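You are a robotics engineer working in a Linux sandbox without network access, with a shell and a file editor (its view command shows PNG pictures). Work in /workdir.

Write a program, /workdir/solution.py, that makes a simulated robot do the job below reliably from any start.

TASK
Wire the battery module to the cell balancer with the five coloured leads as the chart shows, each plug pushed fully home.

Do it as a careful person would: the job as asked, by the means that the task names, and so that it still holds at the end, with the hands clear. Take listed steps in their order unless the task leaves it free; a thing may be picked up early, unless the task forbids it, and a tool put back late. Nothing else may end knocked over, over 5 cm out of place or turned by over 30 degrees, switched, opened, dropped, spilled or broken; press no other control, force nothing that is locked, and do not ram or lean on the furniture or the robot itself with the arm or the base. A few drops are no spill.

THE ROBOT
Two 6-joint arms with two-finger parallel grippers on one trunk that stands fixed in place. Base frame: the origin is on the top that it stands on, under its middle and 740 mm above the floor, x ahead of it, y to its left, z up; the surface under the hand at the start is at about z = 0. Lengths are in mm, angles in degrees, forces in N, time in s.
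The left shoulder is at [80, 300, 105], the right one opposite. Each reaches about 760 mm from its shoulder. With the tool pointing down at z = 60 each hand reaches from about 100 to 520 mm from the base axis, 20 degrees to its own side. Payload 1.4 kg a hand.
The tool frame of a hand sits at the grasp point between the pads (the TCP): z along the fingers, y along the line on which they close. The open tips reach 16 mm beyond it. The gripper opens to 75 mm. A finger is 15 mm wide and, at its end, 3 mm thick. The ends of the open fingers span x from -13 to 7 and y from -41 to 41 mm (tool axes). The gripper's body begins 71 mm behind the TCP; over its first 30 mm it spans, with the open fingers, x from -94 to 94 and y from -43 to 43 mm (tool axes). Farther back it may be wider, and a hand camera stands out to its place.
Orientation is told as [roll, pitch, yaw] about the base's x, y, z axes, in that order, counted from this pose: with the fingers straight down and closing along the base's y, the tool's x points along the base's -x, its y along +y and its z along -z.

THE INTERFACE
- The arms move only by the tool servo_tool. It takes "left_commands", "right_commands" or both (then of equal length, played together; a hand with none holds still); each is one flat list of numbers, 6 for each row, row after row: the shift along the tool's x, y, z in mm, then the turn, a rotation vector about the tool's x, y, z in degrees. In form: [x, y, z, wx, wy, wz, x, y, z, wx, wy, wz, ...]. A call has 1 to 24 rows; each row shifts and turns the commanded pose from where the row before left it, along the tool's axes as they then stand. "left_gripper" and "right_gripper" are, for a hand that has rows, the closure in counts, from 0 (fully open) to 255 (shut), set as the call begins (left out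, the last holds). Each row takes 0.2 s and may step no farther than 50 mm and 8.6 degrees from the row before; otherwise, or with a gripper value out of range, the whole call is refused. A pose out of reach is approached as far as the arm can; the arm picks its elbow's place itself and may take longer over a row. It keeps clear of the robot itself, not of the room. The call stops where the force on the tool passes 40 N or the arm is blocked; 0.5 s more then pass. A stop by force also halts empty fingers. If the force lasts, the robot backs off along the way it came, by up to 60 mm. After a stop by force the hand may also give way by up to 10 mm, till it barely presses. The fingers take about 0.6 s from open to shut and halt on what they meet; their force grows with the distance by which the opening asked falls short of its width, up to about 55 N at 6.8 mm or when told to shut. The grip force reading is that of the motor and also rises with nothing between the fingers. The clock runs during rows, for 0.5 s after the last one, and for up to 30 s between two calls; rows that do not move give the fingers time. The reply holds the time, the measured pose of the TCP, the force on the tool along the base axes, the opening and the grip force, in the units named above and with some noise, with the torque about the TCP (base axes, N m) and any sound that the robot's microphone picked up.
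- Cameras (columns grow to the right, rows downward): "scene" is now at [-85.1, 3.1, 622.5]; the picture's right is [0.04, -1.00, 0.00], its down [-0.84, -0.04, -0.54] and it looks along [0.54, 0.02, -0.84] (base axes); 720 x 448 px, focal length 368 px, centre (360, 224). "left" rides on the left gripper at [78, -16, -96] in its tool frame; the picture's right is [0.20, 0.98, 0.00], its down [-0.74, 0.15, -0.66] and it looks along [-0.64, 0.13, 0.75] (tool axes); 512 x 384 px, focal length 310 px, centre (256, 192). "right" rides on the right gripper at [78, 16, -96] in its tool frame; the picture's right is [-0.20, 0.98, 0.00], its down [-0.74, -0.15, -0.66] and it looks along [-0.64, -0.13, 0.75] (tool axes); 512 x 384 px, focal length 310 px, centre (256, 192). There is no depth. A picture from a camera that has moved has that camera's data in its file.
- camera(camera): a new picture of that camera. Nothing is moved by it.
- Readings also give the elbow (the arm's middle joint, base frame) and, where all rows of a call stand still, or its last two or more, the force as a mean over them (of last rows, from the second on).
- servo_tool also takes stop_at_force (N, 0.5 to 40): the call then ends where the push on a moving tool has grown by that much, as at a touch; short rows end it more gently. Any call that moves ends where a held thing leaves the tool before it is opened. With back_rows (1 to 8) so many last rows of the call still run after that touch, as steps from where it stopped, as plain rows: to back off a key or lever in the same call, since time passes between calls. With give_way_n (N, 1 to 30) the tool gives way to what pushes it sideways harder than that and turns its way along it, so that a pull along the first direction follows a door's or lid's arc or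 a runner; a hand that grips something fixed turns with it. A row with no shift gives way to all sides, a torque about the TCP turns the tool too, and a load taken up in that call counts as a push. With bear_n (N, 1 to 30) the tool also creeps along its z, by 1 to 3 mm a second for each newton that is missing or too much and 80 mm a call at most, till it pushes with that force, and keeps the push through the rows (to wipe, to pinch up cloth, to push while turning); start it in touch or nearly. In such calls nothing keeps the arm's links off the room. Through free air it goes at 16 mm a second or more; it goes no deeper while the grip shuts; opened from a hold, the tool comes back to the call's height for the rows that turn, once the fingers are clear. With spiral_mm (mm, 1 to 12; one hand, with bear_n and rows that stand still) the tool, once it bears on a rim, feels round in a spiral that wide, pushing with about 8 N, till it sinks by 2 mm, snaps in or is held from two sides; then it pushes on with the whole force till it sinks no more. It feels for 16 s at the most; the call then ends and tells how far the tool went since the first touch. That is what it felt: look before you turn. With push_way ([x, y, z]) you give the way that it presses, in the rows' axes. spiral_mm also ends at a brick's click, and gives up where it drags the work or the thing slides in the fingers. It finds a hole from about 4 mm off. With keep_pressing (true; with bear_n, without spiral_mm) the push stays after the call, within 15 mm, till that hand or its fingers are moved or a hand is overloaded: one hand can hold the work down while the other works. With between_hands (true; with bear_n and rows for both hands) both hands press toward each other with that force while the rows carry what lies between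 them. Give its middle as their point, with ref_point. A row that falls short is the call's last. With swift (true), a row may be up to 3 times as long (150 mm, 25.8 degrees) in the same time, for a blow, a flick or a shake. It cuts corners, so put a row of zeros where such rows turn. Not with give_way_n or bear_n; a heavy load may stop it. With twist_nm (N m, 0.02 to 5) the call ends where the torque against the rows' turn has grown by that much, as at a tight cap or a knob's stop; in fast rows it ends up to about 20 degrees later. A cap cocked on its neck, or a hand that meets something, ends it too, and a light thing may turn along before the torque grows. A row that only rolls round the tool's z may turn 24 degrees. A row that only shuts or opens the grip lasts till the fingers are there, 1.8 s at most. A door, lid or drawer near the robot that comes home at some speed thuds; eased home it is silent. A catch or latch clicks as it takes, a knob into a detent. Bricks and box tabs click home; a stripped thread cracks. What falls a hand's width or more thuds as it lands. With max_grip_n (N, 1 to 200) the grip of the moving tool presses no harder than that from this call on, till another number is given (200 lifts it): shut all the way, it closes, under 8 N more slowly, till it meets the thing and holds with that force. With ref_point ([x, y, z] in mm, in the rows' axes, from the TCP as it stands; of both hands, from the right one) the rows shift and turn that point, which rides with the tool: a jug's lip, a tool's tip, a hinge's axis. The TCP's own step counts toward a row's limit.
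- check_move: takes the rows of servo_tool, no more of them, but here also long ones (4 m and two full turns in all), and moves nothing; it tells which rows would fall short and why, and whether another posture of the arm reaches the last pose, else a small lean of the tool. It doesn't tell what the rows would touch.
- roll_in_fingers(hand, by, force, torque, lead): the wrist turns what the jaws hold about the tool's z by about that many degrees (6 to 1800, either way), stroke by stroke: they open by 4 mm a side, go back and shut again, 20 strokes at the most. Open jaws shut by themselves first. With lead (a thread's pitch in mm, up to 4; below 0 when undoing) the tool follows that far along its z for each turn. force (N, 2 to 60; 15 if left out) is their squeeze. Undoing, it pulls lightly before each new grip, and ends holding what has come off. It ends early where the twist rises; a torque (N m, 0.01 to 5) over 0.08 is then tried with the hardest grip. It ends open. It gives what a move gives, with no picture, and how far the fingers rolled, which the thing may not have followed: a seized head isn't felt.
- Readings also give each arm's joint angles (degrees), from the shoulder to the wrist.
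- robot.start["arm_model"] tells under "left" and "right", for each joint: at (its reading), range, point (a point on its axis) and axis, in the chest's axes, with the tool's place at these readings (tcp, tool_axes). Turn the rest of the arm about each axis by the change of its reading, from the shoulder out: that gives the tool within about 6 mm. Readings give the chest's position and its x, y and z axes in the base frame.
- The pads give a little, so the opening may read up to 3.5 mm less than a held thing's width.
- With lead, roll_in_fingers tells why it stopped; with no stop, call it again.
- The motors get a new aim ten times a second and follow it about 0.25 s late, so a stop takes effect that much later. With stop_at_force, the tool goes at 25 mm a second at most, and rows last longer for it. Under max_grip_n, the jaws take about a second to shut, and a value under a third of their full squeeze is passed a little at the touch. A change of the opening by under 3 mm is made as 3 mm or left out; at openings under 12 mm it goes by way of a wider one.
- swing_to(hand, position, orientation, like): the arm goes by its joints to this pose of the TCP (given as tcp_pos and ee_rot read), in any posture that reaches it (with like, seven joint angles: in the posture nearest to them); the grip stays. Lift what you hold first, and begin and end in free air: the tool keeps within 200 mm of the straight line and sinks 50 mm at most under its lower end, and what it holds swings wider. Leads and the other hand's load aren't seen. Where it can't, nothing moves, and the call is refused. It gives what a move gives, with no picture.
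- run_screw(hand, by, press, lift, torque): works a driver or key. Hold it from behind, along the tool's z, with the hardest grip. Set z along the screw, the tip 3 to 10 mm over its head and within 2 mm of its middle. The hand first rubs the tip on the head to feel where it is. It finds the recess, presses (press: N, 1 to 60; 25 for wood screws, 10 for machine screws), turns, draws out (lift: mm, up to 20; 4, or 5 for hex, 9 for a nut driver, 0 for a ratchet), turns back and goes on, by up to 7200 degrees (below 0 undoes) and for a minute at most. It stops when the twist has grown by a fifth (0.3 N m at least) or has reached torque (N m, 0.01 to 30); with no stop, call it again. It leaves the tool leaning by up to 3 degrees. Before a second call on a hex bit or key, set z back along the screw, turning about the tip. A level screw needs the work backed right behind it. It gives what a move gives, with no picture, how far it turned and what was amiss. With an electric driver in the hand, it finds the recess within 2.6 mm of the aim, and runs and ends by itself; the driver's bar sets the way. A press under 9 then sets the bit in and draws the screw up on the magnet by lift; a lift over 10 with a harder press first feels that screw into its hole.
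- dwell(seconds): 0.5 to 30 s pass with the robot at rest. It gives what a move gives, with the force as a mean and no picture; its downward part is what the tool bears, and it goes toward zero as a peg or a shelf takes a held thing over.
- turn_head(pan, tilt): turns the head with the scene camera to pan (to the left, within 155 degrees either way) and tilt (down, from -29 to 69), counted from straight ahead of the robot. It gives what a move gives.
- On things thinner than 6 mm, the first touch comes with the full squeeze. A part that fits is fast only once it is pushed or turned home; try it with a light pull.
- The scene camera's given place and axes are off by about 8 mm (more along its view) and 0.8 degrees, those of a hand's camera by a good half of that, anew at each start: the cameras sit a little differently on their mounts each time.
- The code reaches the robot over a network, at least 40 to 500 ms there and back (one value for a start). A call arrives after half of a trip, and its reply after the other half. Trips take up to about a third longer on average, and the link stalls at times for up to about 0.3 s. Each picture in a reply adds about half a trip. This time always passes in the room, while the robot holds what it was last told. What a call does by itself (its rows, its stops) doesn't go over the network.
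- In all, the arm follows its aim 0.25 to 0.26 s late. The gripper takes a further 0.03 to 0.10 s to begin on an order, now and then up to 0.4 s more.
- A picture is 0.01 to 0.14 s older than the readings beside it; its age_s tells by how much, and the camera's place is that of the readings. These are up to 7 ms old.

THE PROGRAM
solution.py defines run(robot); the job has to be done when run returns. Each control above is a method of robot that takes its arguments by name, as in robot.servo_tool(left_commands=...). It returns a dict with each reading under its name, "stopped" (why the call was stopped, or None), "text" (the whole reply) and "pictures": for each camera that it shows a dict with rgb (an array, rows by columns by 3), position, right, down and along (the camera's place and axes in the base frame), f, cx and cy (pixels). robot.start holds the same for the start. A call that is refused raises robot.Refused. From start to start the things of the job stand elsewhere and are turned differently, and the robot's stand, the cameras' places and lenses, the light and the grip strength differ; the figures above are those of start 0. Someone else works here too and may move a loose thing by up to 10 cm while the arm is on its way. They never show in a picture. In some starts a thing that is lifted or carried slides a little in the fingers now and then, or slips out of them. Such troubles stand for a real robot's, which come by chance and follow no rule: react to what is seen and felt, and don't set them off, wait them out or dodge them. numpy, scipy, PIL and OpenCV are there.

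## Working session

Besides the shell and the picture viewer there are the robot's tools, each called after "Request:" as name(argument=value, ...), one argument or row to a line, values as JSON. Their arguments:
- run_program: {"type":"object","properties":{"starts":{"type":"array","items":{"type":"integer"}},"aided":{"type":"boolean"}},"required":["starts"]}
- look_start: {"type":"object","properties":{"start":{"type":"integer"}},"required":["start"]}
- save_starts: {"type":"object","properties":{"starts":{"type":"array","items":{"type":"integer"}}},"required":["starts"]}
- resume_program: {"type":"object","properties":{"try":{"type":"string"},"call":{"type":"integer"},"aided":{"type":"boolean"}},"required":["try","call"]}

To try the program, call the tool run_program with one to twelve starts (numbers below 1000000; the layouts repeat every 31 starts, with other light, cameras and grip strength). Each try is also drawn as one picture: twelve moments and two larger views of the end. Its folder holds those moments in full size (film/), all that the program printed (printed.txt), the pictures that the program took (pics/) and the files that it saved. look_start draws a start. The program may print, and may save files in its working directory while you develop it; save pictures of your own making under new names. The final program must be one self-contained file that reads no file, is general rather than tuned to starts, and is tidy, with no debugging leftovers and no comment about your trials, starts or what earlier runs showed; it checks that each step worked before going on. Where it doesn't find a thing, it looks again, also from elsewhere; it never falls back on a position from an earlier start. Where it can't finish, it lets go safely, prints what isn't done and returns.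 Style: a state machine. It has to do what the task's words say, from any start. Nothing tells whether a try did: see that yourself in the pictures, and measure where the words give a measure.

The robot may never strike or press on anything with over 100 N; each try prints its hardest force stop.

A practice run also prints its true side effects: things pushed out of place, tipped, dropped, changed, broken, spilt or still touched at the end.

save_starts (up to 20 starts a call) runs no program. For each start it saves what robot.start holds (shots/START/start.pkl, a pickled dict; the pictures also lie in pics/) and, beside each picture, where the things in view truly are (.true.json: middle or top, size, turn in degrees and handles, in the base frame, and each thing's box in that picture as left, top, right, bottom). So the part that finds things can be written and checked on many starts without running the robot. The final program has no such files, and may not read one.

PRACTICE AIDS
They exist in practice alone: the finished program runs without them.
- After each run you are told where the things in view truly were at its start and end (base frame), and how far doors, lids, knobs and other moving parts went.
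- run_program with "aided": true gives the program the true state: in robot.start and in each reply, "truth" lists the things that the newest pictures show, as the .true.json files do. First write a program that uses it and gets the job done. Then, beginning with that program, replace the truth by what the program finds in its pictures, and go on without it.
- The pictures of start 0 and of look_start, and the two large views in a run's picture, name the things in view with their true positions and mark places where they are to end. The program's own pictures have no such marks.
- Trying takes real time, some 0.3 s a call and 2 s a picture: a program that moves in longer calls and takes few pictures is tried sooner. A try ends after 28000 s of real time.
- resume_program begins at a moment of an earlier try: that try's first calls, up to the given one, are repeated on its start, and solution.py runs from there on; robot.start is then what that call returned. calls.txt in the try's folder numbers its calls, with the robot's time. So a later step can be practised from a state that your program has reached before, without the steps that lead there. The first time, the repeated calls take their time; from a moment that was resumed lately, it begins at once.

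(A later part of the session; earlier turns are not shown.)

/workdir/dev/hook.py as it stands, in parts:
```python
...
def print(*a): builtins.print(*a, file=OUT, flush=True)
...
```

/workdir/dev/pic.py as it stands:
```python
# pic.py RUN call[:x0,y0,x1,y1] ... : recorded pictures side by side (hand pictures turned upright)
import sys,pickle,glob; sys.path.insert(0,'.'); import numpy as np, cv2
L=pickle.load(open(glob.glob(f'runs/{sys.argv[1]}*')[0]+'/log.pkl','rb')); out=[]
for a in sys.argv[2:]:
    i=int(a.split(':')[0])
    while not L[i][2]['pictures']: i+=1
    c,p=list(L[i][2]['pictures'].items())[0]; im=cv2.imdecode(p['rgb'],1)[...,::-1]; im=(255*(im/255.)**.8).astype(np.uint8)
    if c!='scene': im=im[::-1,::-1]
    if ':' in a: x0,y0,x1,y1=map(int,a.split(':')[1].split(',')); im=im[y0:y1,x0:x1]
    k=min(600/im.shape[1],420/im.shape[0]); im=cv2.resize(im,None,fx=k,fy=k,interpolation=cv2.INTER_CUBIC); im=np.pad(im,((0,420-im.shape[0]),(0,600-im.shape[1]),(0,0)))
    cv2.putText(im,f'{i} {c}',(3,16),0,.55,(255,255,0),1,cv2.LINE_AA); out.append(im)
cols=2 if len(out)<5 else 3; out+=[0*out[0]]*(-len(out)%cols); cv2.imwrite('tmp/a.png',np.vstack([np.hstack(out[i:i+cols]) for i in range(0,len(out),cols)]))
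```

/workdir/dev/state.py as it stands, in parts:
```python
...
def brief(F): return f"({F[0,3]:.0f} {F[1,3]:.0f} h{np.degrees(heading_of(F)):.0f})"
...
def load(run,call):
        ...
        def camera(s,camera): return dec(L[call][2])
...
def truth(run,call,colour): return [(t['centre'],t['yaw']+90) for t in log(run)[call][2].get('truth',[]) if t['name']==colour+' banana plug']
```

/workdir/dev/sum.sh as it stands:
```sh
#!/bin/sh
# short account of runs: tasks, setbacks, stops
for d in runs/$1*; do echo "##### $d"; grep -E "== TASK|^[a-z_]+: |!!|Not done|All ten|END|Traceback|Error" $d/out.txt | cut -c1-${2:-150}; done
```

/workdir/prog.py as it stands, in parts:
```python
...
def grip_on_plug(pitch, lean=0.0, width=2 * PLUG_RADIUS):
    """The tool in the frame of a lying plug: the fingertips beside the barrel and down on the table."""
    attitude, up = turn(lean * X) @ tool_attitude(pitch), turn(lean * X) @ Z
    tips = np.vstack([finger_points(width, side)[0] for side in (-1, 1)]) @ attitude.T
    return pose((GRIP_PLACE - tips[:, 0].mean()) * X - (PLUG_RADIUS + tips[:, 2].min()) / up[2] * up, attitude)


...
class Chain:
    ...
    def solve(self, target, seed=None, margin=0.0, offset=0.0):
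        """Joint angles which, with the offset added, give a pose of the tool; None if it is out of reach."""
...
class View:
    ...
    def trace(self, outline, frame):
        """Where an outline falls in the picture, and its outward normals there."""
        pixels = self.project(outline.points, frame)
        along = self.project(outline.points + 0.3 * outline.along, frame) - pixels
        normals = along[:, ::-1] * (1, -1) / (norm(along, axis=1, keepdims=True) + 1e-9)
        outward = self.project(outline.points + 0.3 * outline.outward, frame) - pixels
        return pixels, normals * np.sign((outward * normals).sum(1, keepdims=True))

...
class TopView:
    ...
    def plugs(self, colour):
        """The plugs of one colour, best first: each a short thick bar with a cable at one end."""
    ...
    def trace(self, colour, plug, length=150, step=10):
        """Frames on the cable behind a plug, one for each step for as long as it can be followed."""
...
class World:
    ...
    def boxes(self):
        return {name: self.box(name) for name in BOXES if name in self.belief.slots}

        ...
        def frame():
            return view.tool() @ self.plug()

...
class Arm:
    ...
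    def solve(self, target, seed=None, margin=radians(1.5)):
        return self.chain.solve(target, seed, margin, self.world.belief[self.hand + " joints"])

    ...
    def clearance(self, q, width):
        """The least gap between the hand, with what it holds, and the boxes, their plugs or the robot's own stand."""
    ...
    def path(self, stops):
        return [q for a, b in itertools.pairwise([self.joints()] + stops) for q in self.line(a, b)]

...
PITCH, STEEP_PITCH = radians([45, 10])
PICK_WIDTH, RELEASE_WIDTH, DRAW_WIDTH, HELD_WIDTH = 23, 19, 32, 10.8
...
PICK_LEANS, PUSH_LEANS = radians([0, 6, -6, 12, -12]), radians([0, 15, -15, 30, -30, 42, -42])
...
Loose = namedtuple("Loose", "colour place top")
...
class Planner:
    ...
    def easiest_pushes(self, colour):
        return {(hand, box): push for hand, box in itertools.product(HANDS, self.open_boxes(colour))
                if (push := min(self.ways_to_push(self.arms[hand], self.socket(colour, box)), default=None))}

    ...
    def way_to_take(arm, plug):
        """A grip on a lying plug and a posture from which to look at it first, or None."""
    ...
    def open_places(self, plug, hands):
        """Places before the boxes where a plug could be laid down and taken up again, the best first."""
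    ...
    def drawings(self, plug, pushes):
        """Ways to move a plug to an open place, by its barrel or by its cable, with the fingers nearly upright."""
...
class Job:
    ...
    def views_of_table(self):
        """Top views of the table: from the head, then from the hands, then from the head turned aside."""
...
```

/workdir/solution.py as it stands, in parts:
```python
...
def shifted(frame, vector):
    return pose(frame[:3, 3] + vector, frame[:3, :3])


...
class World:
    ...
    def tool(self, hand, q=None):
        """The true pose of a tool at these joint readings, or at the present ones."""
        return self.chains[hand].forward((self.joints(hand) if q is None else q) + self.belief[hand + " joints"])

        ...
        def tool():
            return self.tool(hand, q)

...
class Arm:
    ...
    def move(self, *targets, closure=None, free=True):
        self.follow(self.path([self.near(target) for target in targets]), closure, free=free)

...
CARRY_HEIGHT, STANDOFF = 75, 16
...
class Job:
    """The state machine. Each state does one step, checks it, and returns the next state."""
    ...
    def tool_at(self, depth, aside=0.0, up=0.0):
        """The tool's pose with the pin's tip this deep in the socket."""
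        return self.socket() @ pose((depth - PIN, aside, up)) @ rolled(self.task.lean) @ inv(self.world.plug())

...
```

View /workdir/tmp/a.png

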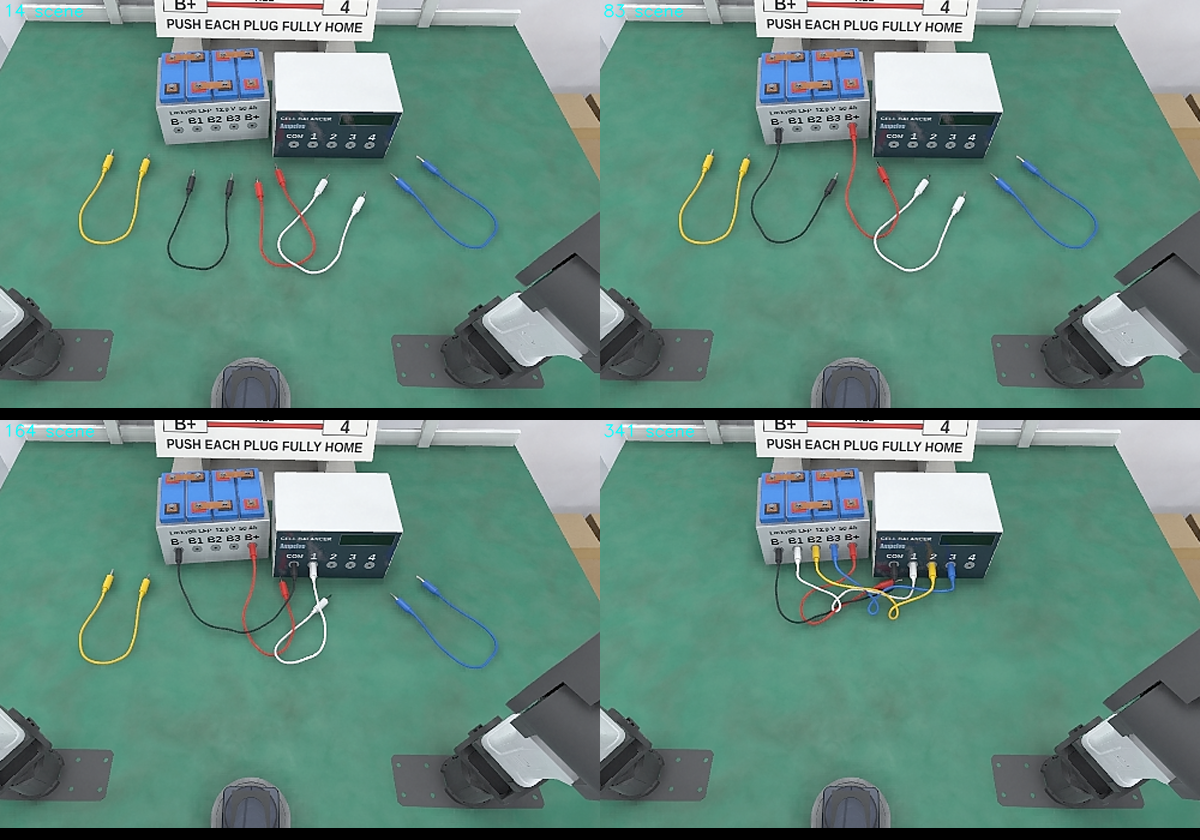

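```bash
cd /workdir && cat > tmp/t1.py <<'EOF'
import sys,time; sys.path.insert(0,'dev')
from state import *
run,call,colour=sys.argv[1],int(sys.argv[2]),sys.argv[3]
j=load(run,call); w=j.world; P=j.planner
top=next(j.views_of_table())
print([brief(b) for b in w.boxes().values()], truth(run,call,colour))
for s in top.plugs(colour):
    plug=Loose(colour,s.frame,top); print(round(s.merit,2),brief(s.frame))
    for h,arm in j.arms.items():
        for lean in PICK_LEANS:
            T=s.frame@grip_on_plug(PITCH,lean,PICK_WIDTH); q=arm.solve(T,margin=radians(4))
            print('  ',h,round(np.degrees(lean)),None if q is None else (np.degrees(q),round(arm.clearance(q,PICK_WIDTH),1)))
        print('  way',P.way_to_take(arm,s.frame) is not None)
    pushes=P.easiest_pushes(colour); print(pushes)
    print('places',[brief(p) for p in itertools.islice(P.open_places(plug,{h for h,_ in pushes}),5)])
    print('trace',[brief(f) for f in top.trace(colour,s.frame)])
    t=time.time(); print([(round(d.cost),d.hand,brief(d.place),brief(d.goal)) for d in P.drawings(plug,pushes)],time.time()-t)
EOF
python3 tmp/t1.py 016_start12 83 red; python3 tmp/t1.py 016_start6 349 yellow
```

```text
seated 9 setbacks 10
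['(452 76 h6)', '(414 -135 h-0)'] [([455.0, 5.0, 40.0], 6.0), ([381.0, -50.0, 6.0], 21.0)]
0.81 (385 -43 h23)
   left 0 (array([ 60.3,  39.5,  79.7,  49.9, 133.2,  81.9]), np.float64(11.2))
   left 6 (array([ 60.6,  45.4,  69.2,  60.7, 134. ,  82.2]), np.float64(6.6))
   left -6 (array([ 60. ,  34.3,  88.8,  40. , 132.4,  81.7]), np.float64(16.5))
   left 12 (array([ 60.8,  52.6,  56.5,  72.5, 134.7,  82.6]), np.float64(2.1))
   left -12 (array([ 59.7,  29.6,  97.2,  30.3, 131.5,  81.6]), np.float64(22.5))
  way True
   right 0 (array([ 42.5,   7.7, 133.1,  -4.8, 104.6,  13.1]), np.float64(11.2))
   right 6 (array([ 39.6,   6.4, 134.8,  -6.9,  98.5,  14.9]), np.float64(6.6))
   right -6 (array([ 45.3,   9.1, 130.9,  -2.1, 110.6,  11.4]), np.float64(16.5))
   right 12 (array([ 36.6,   5.6, 136.6,  -9.4,  92.3,  16.8]), np.float64(2.1))
   right -12 (array([ 48.1,  10.8, 128.7,   0.4, 116.5,   9.8]), np.float64(22.5))
  way True
{('left', 'balancer'): (np.float64(10.471975511965976), np.float64(-0.2617993877991494)), ('right', 'balancer'): (np.float64(75.61033286335342), np.float64(0.7330382858376184))}
places ['(364 -3 h30)', '(324 -2 h30)', '(364 -83 h30)', '(284 38 h30)', '(324 -42 h-30)']
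trace ['(341 -60 h17)', '(332 -63 h17)', '(322 -66 h23)', '(313 -69 h17)', '(303 -71 h11)', '(293 -73 h11)', '(284 -70 h-18)', '(274 -67 h-18)', '(265 -63 h-23)', '(256 -58 h-29)', '(250 -50 h-52)', '(245 -42 h-58)', '(243 -32 h-81)', '(246 -23 h-109)', '(252 -15 h-126)']
[(44, 'left', '(347 -58 h17)', '(328 -23 h24)'), (234, 'left', '(309 -70 h11)', '(292 -40 h18)'), (232, 'left', '(309 -70 h11)', '(292 -40 h18)'), (203, 'left', '(289 -72 h-18)', '(273 -44 h-10)'), (202, 'left', '(289 -72 h-18)', '(273 -44 h-10)'), (333, 'left', '(270 -66 h-29)', '(253 -40 h-22)'), (332, 'left', '(270 -66 h-29)', '(253 -40 h-22)'), (287, 'left', '(253 -55 h-58)', '(235 -32 h-50)'), (287, 'left', '(253 -55 h-58)', '(235 -32 h-50)'), (254, 'left', '(241 -38 h-109)', '(221 -16 h-102)'), (256, 'left', '(241 -38 h-109)', '(221 -16 h-102)'), (17, 'right', '(347 -58 h17)', '(328 -23 h24)'), (71, 'right', '(328 -65 h17)', '(310 -32 h24)'), (201, 'right', '(309 -70 h11)', '(292 -40 h18)'), (200, 'right', '(309 -70 h11)', '(292 -40 h18)'), (170, 'right', '(289 -72 h-18)', '(273 -44 h-10)'), (170, 'right', '(289 -72 h-18)', '(273 -44 h-10)'), (303, 'right', '(270 -66 h-29)', '(253 -40 h-22)'), (303, 'right', '(270 -66 h-29)', '(253 -40 h-22)'), (303, 'right', '(270 -66 h-29)', '(253 -40 h-22)'), (261, 'right', '(253 -55 h-58)', '(235 -32 h-50)'), (261, 'right', '(253 -55 h-58)', '(235 -32 h-50)'), (261, 'right', '(253 -55 h-58)', '(235 -32 h-50)'), (235, 'right', '(241 -38 h-109)', '(221 -16 h-102)'), (235, 'right', '(241 -38 h-109)', '(221 -16 h-102)')] 0.5833828449249268
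seated 9 setbacks 10
['(421 78 h-3)', '(422 -143 h-2)'] [([404.0, 83.0, 40.0], -2.0), ([390.0, 204.0, 6.0], 70.0)]
0.89 (405 211 h68)
   left 0 None
   left 6 None
   left -6 None
   left 12 None
   left -12 None
  way False
   right 0 (array([55.6, 45.8, 73.3, 14.4, 82.6, -9.9]), np.float64(-8.6))
   right 6 (array([53.8, 47. , 70.8, 16.6, 77.1, -7.2]), np.float64(-15.3))
   right -6 (array([ 57.4,  44.7,  75.4,  12.4,  88. , -12.8]), np.float64(-0.6))
   right 12 (array([52. , 48.5, 68.2, 18.6, 71.7, -4.4]), np.float64(-21.9))
   right -12 (array([ 59.3,  43.8,  77.4,  10.1,  93.5, -15.7]), np.float64(-0.4))
  way False
{('left', 'balancer'): (np.float64(0.0), np.float64(0.0)), ('right', 'balancer'): (np.float64(63.13298802246625), np.float64(-0.2617993877991494))}
places ['(382 252 h28)', '(341 213 h28)', '(340 173 h28)', '(342 253 h28)', '(382 252 h-2)']
trace ['(387 168 h68)', '(384 158 h68)', '(381 149 h73)', '(378 139 h73)', '(376 129 h79)']
[] 0.2651958465576172
```

```bash
cd /workdir && cat dev/seg.sh; sh dev/seg.sh 016_start2 156 200 | cut -c1-170 | head -60; python3 dev/pic.py 016_start2 156:150,60,650,400 159 163 171 175 177
```

```text
#!/bin/sh
# seg.sh RUN FROM TO : log between two call numbers, shortened
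awk -v a=$2 -v b=$3 '/^\[/{n=substr($1,2)+0} n>=a&&n<b' runs/$1/out.txt | sed -E 's/ +/ /g; s/\[ /[/g'
[156] t=263.3 approach
 move n=15 at [328.6 -133.3 76.6] err [-1.5 0.6 1.3] 
 fit[158] balancer n=97 hits=0.79 ok d=[1.1 -0.5 2.6] [-0.2 -0.5 -0.1]
 plugs white 0.82(374 -160 6 h-30) 0.60(280 -217 6 h-180) 0.55(246 -215 6 h-180) 0.52(338 -209 6 h15)
 fit[158] plug n=46 hits=0.89 ok d=[-5.8 2.1 -0.6] [-0. 1.8 4.2]
 lying err [1.3 0.1 -0.6] -0.6
 err [1.3 0.1 -0.6] -0.6 w 23.5 [-5.7 0.9 -0.1] [1.8 4.2]
[158] t=268.9 grasp
 move n=9 at [347.8 -143.3 40.5] err [-0.1 1.1 -0.2] 
 fit[160] plug n=50 hits=0.98 ok d=[2.5 -1.9 -0.6] [0.1 -0.5 -1.7]
 lying err [0.6 2.1 -0.8] 1.2
 creep err [2.8 1.3 2.1] 
 creep err [0.8 -0.2 0.1] 
 creep err [2.3 1.3 5. ] 
 tip [-86.6 -214.4 -34.8] true [-86.8 -215.4 -33.5] p-1 h-29 w 11.0 [0. 0. 0.] [0. 0.]
[164] t=278.9 carry
 move n=5 at [338.2 -138.5 73.2] err [-0.1 2.2 -12.1] 
 move n=9 at [389.1 43.2 91.9] err [-4.3 -11.2 6.9] 
 fit[167] plug n=26 hits=0.42 REJ d=[-0. 0. 0.] [0. 0. 0.]
 fit[167] plug n=26 hits=0.46 REJ d=[-0. 0. 0.] [0. 0. 0.]
 fit[167] module n=161 hits=0.84 ok d=[-4.1 4.2 -3. ] [0.2 0.2 0.3]
 looked tip [-21.5 -15.3 44.4] true [-23.2 -14.2 37.2] p10 h1
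 tip [-21.5 -15.3 44.4] true [-23.2 -14.2 37.2] p10 h1 w 10.6 [0. 0. 0.] [0. 0.]
[167] t=283.4 enter
 move n=6 at [398.9 57. 52.3] err [1.9 2.3 2. ] tip [-13.8 2.2 2.7] true [-16.6 4.8 -4.8] p10 h2
 fit[169] plug n=27 hits=0.52 REJ d=[0. -0. 0.] [0. 0. 0.]
 fit[169] plug n=27 hits=0.44 REJ d=[0. -0. 0.] [0. 0. 0.]
 fit[169] module n=134 hits=0.84 ok d=[1.9 -2.5 -0.3] [0.1 -0. -0.3]
 looked tip [-15.9 4.7 2.9] true [-16.6 4.8 -4.8] p10 h2
 creep err [1.4 2.9 2.3] tip [-7.4 2.8 2.6] true [-7.6 2.5 -4.3] p9 h1
 fit[171] plug n=27 hits=0.44 REJ d=[-0. 0. 0.] [0. 0. 0.]
 fit[171] plug n=27 hits=0.37 REJ d=[-0. 0. 0.] [0. 0. 0.]
 fit[171] module n=131 hits=0.86 ok d=[-0.1 -0.3 -0.1] [0. 0. 0.1]
 looked tip [-7.3 3.1 2.7] true [-7.6 2.5 -4.3] p9 h1
 creep err [0.4 0.8 0.7] tip [-3.5 0.8 1. ] true [-4.9 0.7 -5.8] p10 h2
 creep err [-7. -0.7 -1.4] tip [0.9 -0.1 -1.1] true [-1. 0.9 -8.2] p11 h3
 push (4, 0, 0) tip [2. -1. -0.5] true [-1. 0.9 -8.2] p11 h3 F [-8.5, -3.4, 0.9] bend [-6. 1.7]
 push (10, 0, 0) tip [3.4 -2.4 -0.1] true [-1.1 1.3 -7.7] p12 h4 F [-17.9, -8.7, 0.3] bend [-11.4 4.6]
 move n=2 at [401.5 53.3 40.1] err [-2.5 0.6 -9.8] tip [-11.6 -1.5 -10.8] true [-11.4 -3.3 -18.2] p11 h3
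 feel (0, 0.3) False tip [-12.3 -1.5 -10.7] true [-11.4 -3.3 -18.2] p11 h3
 move n=5 at [396.6 55.9 45.1] err [-1. 1.2 -5.2] tip [-17. 1.3 -5.3] true [-17. 0.8 -13.2] p11 h2
 fit[178] plug n=27 hits=0.56 REJ d=[0. -0. -0.] [0. 0. 0.]
 fit[178] plug n=27 hits=0.63 REJ d=[0. -0. -0.] [0. 0. 0.]
 fit[178] module n=128 hits=0.84 ok d=[0.2 -0.2 0.4] [0. -0. 0.]
 looked tip [-17.1 1.5 -5.7] true [-17. 0.8 -13.2] p11 h2
 creep err [0.4 1.5 0.8] tip [-8.5 1.4 1.1] true [-8.9 1.1 -5.8] p10 h2
 fit[180] plug n=27 hits=0.41 REJ d=[-0. 0. 0.] [0. 0. 0.]
 fit[180] plug n=27 hits=0.22 REJ d=[-0. 0. 0.] [0. 0. 0.]
 fit[180] module n=134 hits=0.81 ok d=[-0.4 0.2 -0.2] [0. 0. 0.1]
 looked tip [-8.1 1.2 1.2] true [-8.9 1.1 -5.8] p10 h2
 creep err [-0.5 -1.3 1.2] tip [-4.6 -1.2 1.5] true [-5. -1.3 -5.8] p10 h2
 creep err [-7.2 -1.1 1.2] tip [0.7 -0.4 1.5] true [-1. 0.9 -5.2] p11 h3
 push (4, 0, 0) tip [1.8 -1.4 2.1] true [-1. 1.3 -5.2] p11 h4 F [-6.8, -0.5, 1.6] bend [-6. 1.6]
 push (10, 0, 0) tip [3. -3. 2.1] true [-0.1 1.2 -5.7] p12 h4 F [-17.7, -7.3, 0.8] bend [-11.4 4.4]
 move n=2 at [402. 52.1 47. ] err [-2.5 -0.5 -5.2] tip [-11.9 -2.8 -3.7] true [-10.5 -4.8 -11.2] p11 h2
 feel (0, 0.3) False tip [-12.4 -2.8 -3.7] true [-10.5 -4.8 -11.2] p11 h2
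 move n=5 at [399. 56. 51.7] err [1. 1.4 -0.6] tip [-14.9 1.5 1.6] true [-14.8 1.6 -5.8] p10 h2
 fit[187] plug n=27 hits=0.41 REJ d=[0. -0. -0.] [0. 0. 0.]
 fit[187] plug n=27 hits=0.41 REJ d=[0. -0. -0.] [0. 0. 0.]
 fit[187] module n=134 hits=0.81 ok d=[0.1 -0.1 -0. ] [0. -0. 0.]
```

View /workdir/tmp/a.png

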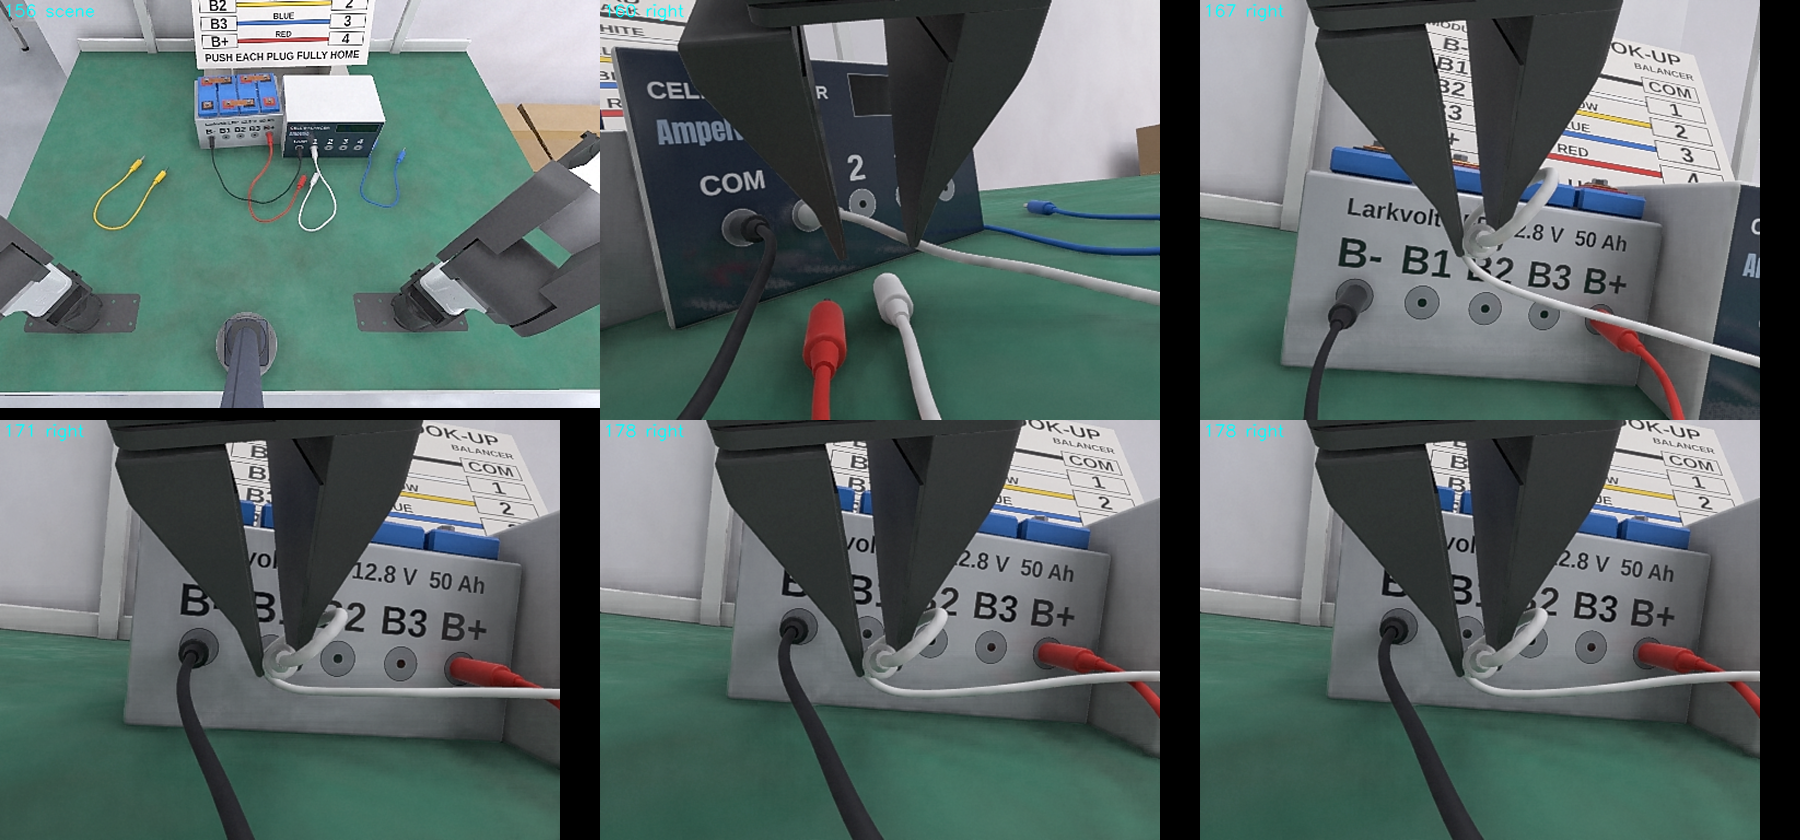

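```bash
cd /workdir && sh dev/seg.sh 016_start9 252 304 | cut -c1-150 | grep -v "creep\|fit\[\|lying" | head -50; python3 dev/pic.py 016_start9 14:200,60,560,300 91:200,60,560,300 164:200,60,560,300 252:200,60,560,300 270:200,60,560,300 304:200,60,560,300
```

```text
[252] t=472.4 approach
 move n=18 at [349.6 64.2 74. ] err [1.5 2.4 -1.4] 
 plugs red 0.61(374 66 6 h7)
 err [0.4 0.4 -0.6] -0.0 w 23.6 [13.4 0.4 -0. ] [2.1 2.4]
[254] t=478.7 grasp
 move n=8 at [362.6 63.9 41. ] err [0.3 -0.2 0.3] 
 tip [-8. 182. -34.7] true [-7.3 181.3 -34. ] p-0 h9 w 10.6 [0. 0. 0.] [0. 0.]
[260] t=489.3 carry
 move n=7 at [321.3 60.6 80.1] err [-0.5 2.5 -4.8] 
carry: the hand is held back
[262] t=494.4 recover
[263] t=496.0 set_down
 move n=2 at [355.8 -21. 75.3] err [-1.3 3.4 -0.3] 
 move n=9 at [368.3 62.6 65.8] err [-0.9 -2. 1.1] 
 move n=3 at [368.2 61.6 17.4] err [-0.1 -1. 1.6] 
[266] t=501.9 withdraw
 move n=4 at [366.9 64.2 91.8] err [-0.8 2.1 -3.2] 
 move n=19 at [190.3 486.7 167.2] err [-1.7 -1.7 -2.8] 
[269] t=510.4 survey
 plugs red 0.63(390 62 6 h7)
 plugs white 0.66(348 -52 6 h-82)
 plugs yellow 0.90(314 313 6 h-30) 0.88(350 373 6 h-30)
 == TASK Plugg red cover 0.5 (390 62 6 h7) right balancer lean -30 cost 419
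[270] t=510.4 approach
 move n=22 at [344.9 54.5 75.9] err [0.8 -1.3 0.6] 
 plugs red 0.98(394 62 6 h7) 0.57(446 106 6 h0) 0.53(380 115 6 h165)
 err [1.1 0.2 -1.7] 0.7 w 23.6 [-1.3 0.1 -0.2] [4.6 1. ]
[273] t=518.6 grasp
 move n=9 at [368.4 58.4 37. ] err [0.7 0.2 -3.8] 
 tip [-1.9 172.9 -35.2] true [-3.4 172.3 -34.4] p3 h9 w 10.6 [0. 0. 0.] [0. 0.]
[279] t=529.7 carry
 move n=7 at [329. 50.3 80.1] err [1.5 -1.1 -5.2] 
carry: the hand is held back
[281] t=534.8 recover
[282] t=536.4 set_down
 move n=2 at [358.6 -16. 83.3] err [-0.1 2.4 0. ] 
 move n=4 at [366.3 58.3 69.6] err [1.1 -0.2 4.9] 
 move n=3 at [365.4 58.8 17.6] err [-0.9 0.5 1.9] 
[285] t=541.3 withdraw
 move n=4 at [364.7 57.8 89.5] err [-0.2 -1.4 -5.5] 
 move n=23 at [192.8 -487. 165.4] err [0.9 1.4 -4.6] 
[289] t=551.8 survey
 plugs red 0.51(393 61 6 h23)
 plugs white 0.59(344 -48 6 h-75)
 plugs yellow 0.90(314 313 6 h-30) 0.88(350 373 6 h-30)
 == TASK Drawi red cover 2.0 (355 45 6 h11) right DRAW to (213 120 6 h18) cost 812
[290] t=551.8 draw_clear
 move n=22 at [335.2 40.2 62.1] err [1.6 -0.1 1.8] 
 move n=5 at [333.9 39.9 37. ] err [0.3 -0.3 1.7] 
 move n=1 at [324.5 40. 23.6] err [-1.2 -4.3 -9.8] 
```

View /workdir/tmp/a.png

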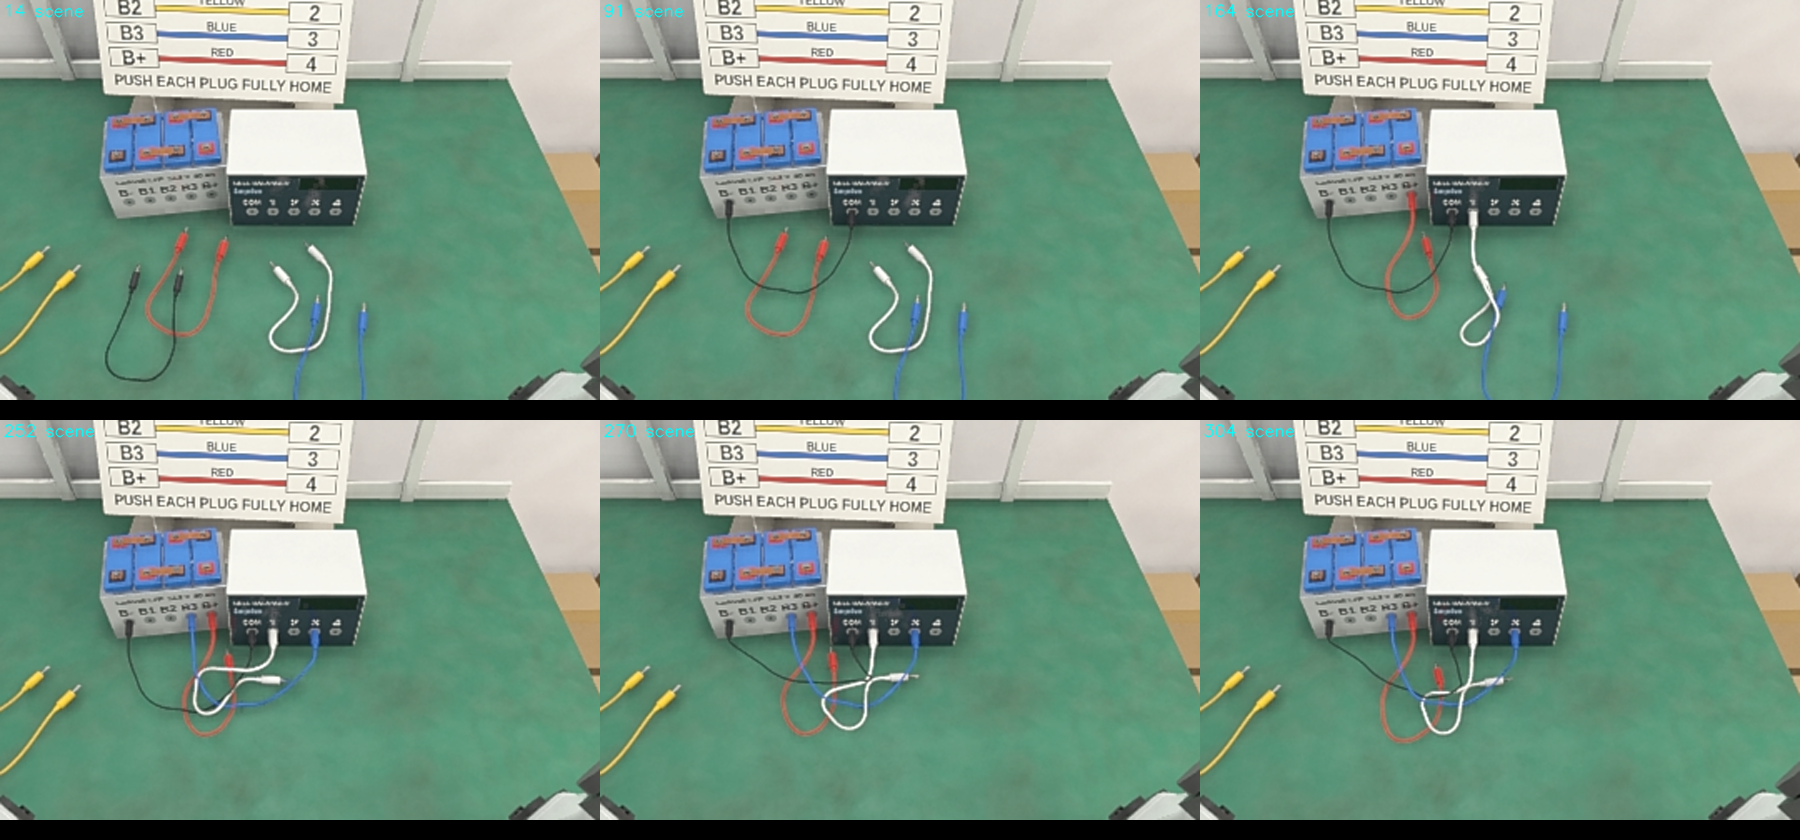

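```bash
cd /workdir && cat dev/mkres.sh; cat > tmp/x1.py <<'EOF'
_carry = Job.carry
def carry(s):
    if len(s.robot.log) - 1 != 260: return _carry(s)
    arm, world = s.arm, s.world
    def snap(tag):
        s.robot.camera(camera='scene'); s.robot.camera(camera=arm.hand)
        print(tag, len(s.robot.log) - 2, arm.tool()[:3, 3], world.readings[arm.hand + '_contact_force'])
    def go(T):
        arm.move(T, free=False); print('   lag', arm.tool()[:3, 3] - T[:3, 3])
    plug, low = arm.tool() @ world.plug(), shifted(arm.tool(), 6 * Z)
    back = shifted(low, -42 * plug[:3, 0]); go(back); up = shifted(back, 62 * Z); go(up); snap('up')
    goal = s.tool_at(-STANDOFF - 4, 0, 35); d = goal[:3, 3] - up[:3, 3]
    for k in (0.35, 0.6): go(shifted(up, k * d)); snap(k)
    go(shifted(up, 0.2 * d)); 
    for z in (60, 120): go(shifted(up, 0.2 * d + z * Z)); snap(z)
    for k in (0.6, 1): go(shifted(up, k * d + 100 * Z)); snap(k)
    go(goal); snap('goal')
    return None
carry.__name__ = 'carry'; Job.carry = carry
EOF
sh dev/mkres.sh 016_start9 260 tmp/x1.py; tail -5 solution.py
```

```text
#!/bin/sh
# mkres.sh RUNDIR CALL EXTRA.py : solution.py = that run's own program + present hook + replay up to CALL + extra
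cd /workdir; sed '/^# ================= dev hook/,$d' runs/$1/solution.py > solution.py; cat dev/hook.py >> solution.py
sed -n '/^def LIMIT/,$p' runs/$1/solution.py | sed '/^RESUME/,$d' >> solution.py; echo "RESUME = ('$1', $2)" >> solution.py; cat $3 >> solution.py
    for z in (60, 120): go(shifted(up, 0.2 * d + z * Z)); snap(z)
    for k in (0.6, 1): go(shifted(up, k * d + 100 * Z)); snap(k)
    go(goal); snap('goal')
    return None
carry.__name__ = 'carry'; Job.carry = carry
```

Request:
resume_program(
  try="016_start9",
  call=260,
  aided=true,
)

```text
start 9: the program ran to its end; ended at 1410 s after 584 calls; force stops 2, the hardest at 40 N; side effects: none; picture: runs/018_start9/film.png
truly, at the start (base frame, mm): black balance lead middle [206.0, 185.0, 4.0]; black banana plug middle [312.0, 212.0, 6.0], turned -94.0 degrees; black banana plug middle [307.0, 143.0, 6.0], turned -95.0 degrees; white balance lead middle [248.0, -53.0, 4.0]; white banana plug middle [321.0, -15.0, 6.0], turned -54.0 degrees; white banana plug middle [363.0, -71.0, 6.0], turned -54.0 degrees; yellow balance lead middle [243.0, 402.0, 2.0]; yellow banana plug middle [350.0, 378.0, 6.0], turned -122.0 degrees; yellow banana plug middle [313.0, 318.0, 6.0], turned -122.0 degrees; blue balance lead middle [146.0, -81.0, 3.0]; blue banana plug middle [255.0, -68.0, 6.0], turned -102.0 degrees; blue banana plug middle [241.0, -136.0, 6.0], turned -102.0 degrees; red balance lead middle [278.0, 135.0, 2.0]; red banana plug middle [387.0, 146.0, 6.0], turned -103.0 degrees; red banana plug middle [372.0, 78.0, 6.0], turned -103.0 degrees; tapped module middle [516.0, 175.0, 57.0], turned -83.0 degrees
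truly, at the end (base frame, mm): black balance lead middle [338.0, 110.0, 28.0]; black banana plug middle [431.0, 233.0, 40.0], turned -82.0 degrees; black banana plug middle [410.0, 30.0, 40.0], turned -90.0 degrees; white balance lead middle [381.0, 81.0, 42.0]; white banana plug middle [435.0, 199.0, 40.0], turned 98.0 degrees; white banana plug middle [410.0, -4.0, 40.0], turned -90.0 degrees; yellow balance lead middle [252.0, 337.0, 2.0]; yellow banana plug middle [359.0, 329.0, 6.0], turned -118.0 degrees; yellow banana plug middle [340.0, 280.0, 6.0], turned -97.0 degrees; blue balance lead middle [341.0, 29.0, 21.0]; blue banana plug middle [444.0, 131.0, 40.0], turned -82.0 degrees; blue banana plug middle [410.0, -72.0, 40.0], turned -90.0 degrees; red balance lead middle [372.0, 5.0, 41.0]; red banana plug middle [448.0, 98.0, 40.0], turned -83.0 degrees; red banana plug middle [410.0, -106.0, 40.0], turned -91.0 degrees
seated 8 setbacks 10
```

```bash
cd /workdir && sh dev/sum.sh 018 150 | tail -22; sh dev/seg.sh 018_start9 254 275 | cut -c1-150 | head -40
```

```text
  == TASK Plugg white cover 0.0 (325 -15 6 h23) right module lean 15 cost 20
approach: the plug's outline isn't clear
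  == TASK Plugg white cover 0.0 (323 -15 6 h23) left module lean 30 cost 424
approach: the plug isn't where it was seen
  == TASK Plugg blue cover 0.0 (286 -50 6 h-15) right module lean 0 cost 4
  == TASK Plugg blue cover 0.0 (238 -124 6 h-98) left balancer lean 0 cost 10
  == TASK Plugg red cover 0.2 (394 68 6 h7) left balancer lean 0 cost 2
carry: a pose is out of reach
  == TASK Plugg white cover 1.0 (362 -56 6 h-82) left module lean 30 cost 27
  == TASK Plugg red cover 0.0 (260 166 6 h90) right balancer lean -30 cost 24
      !! stop stopped in row 2 (right hand): the force on the tool passed its limit at 40 N (the readings are from after the
  == TASK Press red cover 0.0 (411 -109 40 h-0) left balancer lean 0 cost 0
  == TASK Plugg yellow cover 0.0 (352 373 6 h-30) left module lean 30 cost -6
enter: the pin didn't find the hole
  == TASK Plugg yellow cover 0.0 (362 323 6 h-30) left module lean 30 cost -3
enter: the pin didn't find the hole
  == TASK Plugg yellow cover 0.0 (369 409 6 h-23) left module lean 30 cost -8
enter: the pin didn't find the hole
  == TASK Plugg yellow cover 0.0 (361 369 6 h-23) left module lean 30 cost 794
enter: the pin didn't find the hole
Not done: yellow lead to the module, yellow lead to the balancer
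END t 1410.2 cpu 47 setbacks 10
[254] t=478.7 grasp
 move n=8 at [362.6 63.9 41. ] err [0.3 -0.2 0.3] 
 fit[256] plug n=50 hits=0.76 ok d=[-0.1 -1.1 0.4] [-0.1 -0.4 0. ]
 lying err [0.4 0.5 -0.6] 0.1
 creep err [-0.3 0.6 0.8] 
 creep err [0.4 -0.5 0.4] 
 creep err [1.1 -0.7 4.7] 
 tip [-8. 182. -34.7] true [-7.3 181.3 -34. ] p-0 h9 w 10.6 [0. 0. 0.] [0. 0.]
 move n=3 at [325.9 58.1 19.6] err [4. 0.1 -0.4] 
 lag [4. 0.1 -0.4]
 move n=4 at [320.6 59.4 76. ] err [-1.3 1.4 -5.9] 
 lag [-1.3 1.4 -5.9]
up 263 [320.6 59.4 76. ] [0.9, 1.3, -3.1]
 move n=4 at [330.6 6.6 77.9] err [-1.2 6.9 -5.2] 
 lag [-1.2 6.9 -5.2]
0.35 266 [330.6 6.6 77.9] [-1.0, 7.6, -2.0]
 move n=3 at [339.8 -14.2 76.7] err [0.8 27.8 -7.3] 
 lag [0.8 27.8 -7.3]
0.6 269 [339.8 -14.2 76.7] [1.9, 2.9, -0.8]
 move n=3 at [327.8 24.2 78.2] err [0.2 -0.5 -4.5] 
 lag [0.2 -0.5 -4.5]
 move n=4 at [329.8 32.3 127.2] err [2.3 7.6 -15.4] 
 lag [2.3 7.6 -15.4]
60 273 [329.8 32.3 127.2] [1.6, 1.0, -4.9]
 move n=4 at [327.9 24.4 191.6] err [0.3 -0.3 -11. ] 
 lag [0.3 -0.3 -11. ]
120 276 [327.9 24.4 191.6] [-0.2, 0.3, -1.4]
 move n=4 at [337.5 -38.8 181.3] err [-1.5 3.2 -2.7] 
 lag [-1.5 3.2 -2.7]
0.6 279 [337.5 -38.8 181.3] [-1.3, 2.7, -0.4]
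carry: a pose is out of reach
```

```bash
cd /workdir && python3 dev/pic.py 018_start9 264 270 274 277 280 279:200,60,560,300
```

```text
(no output)
```

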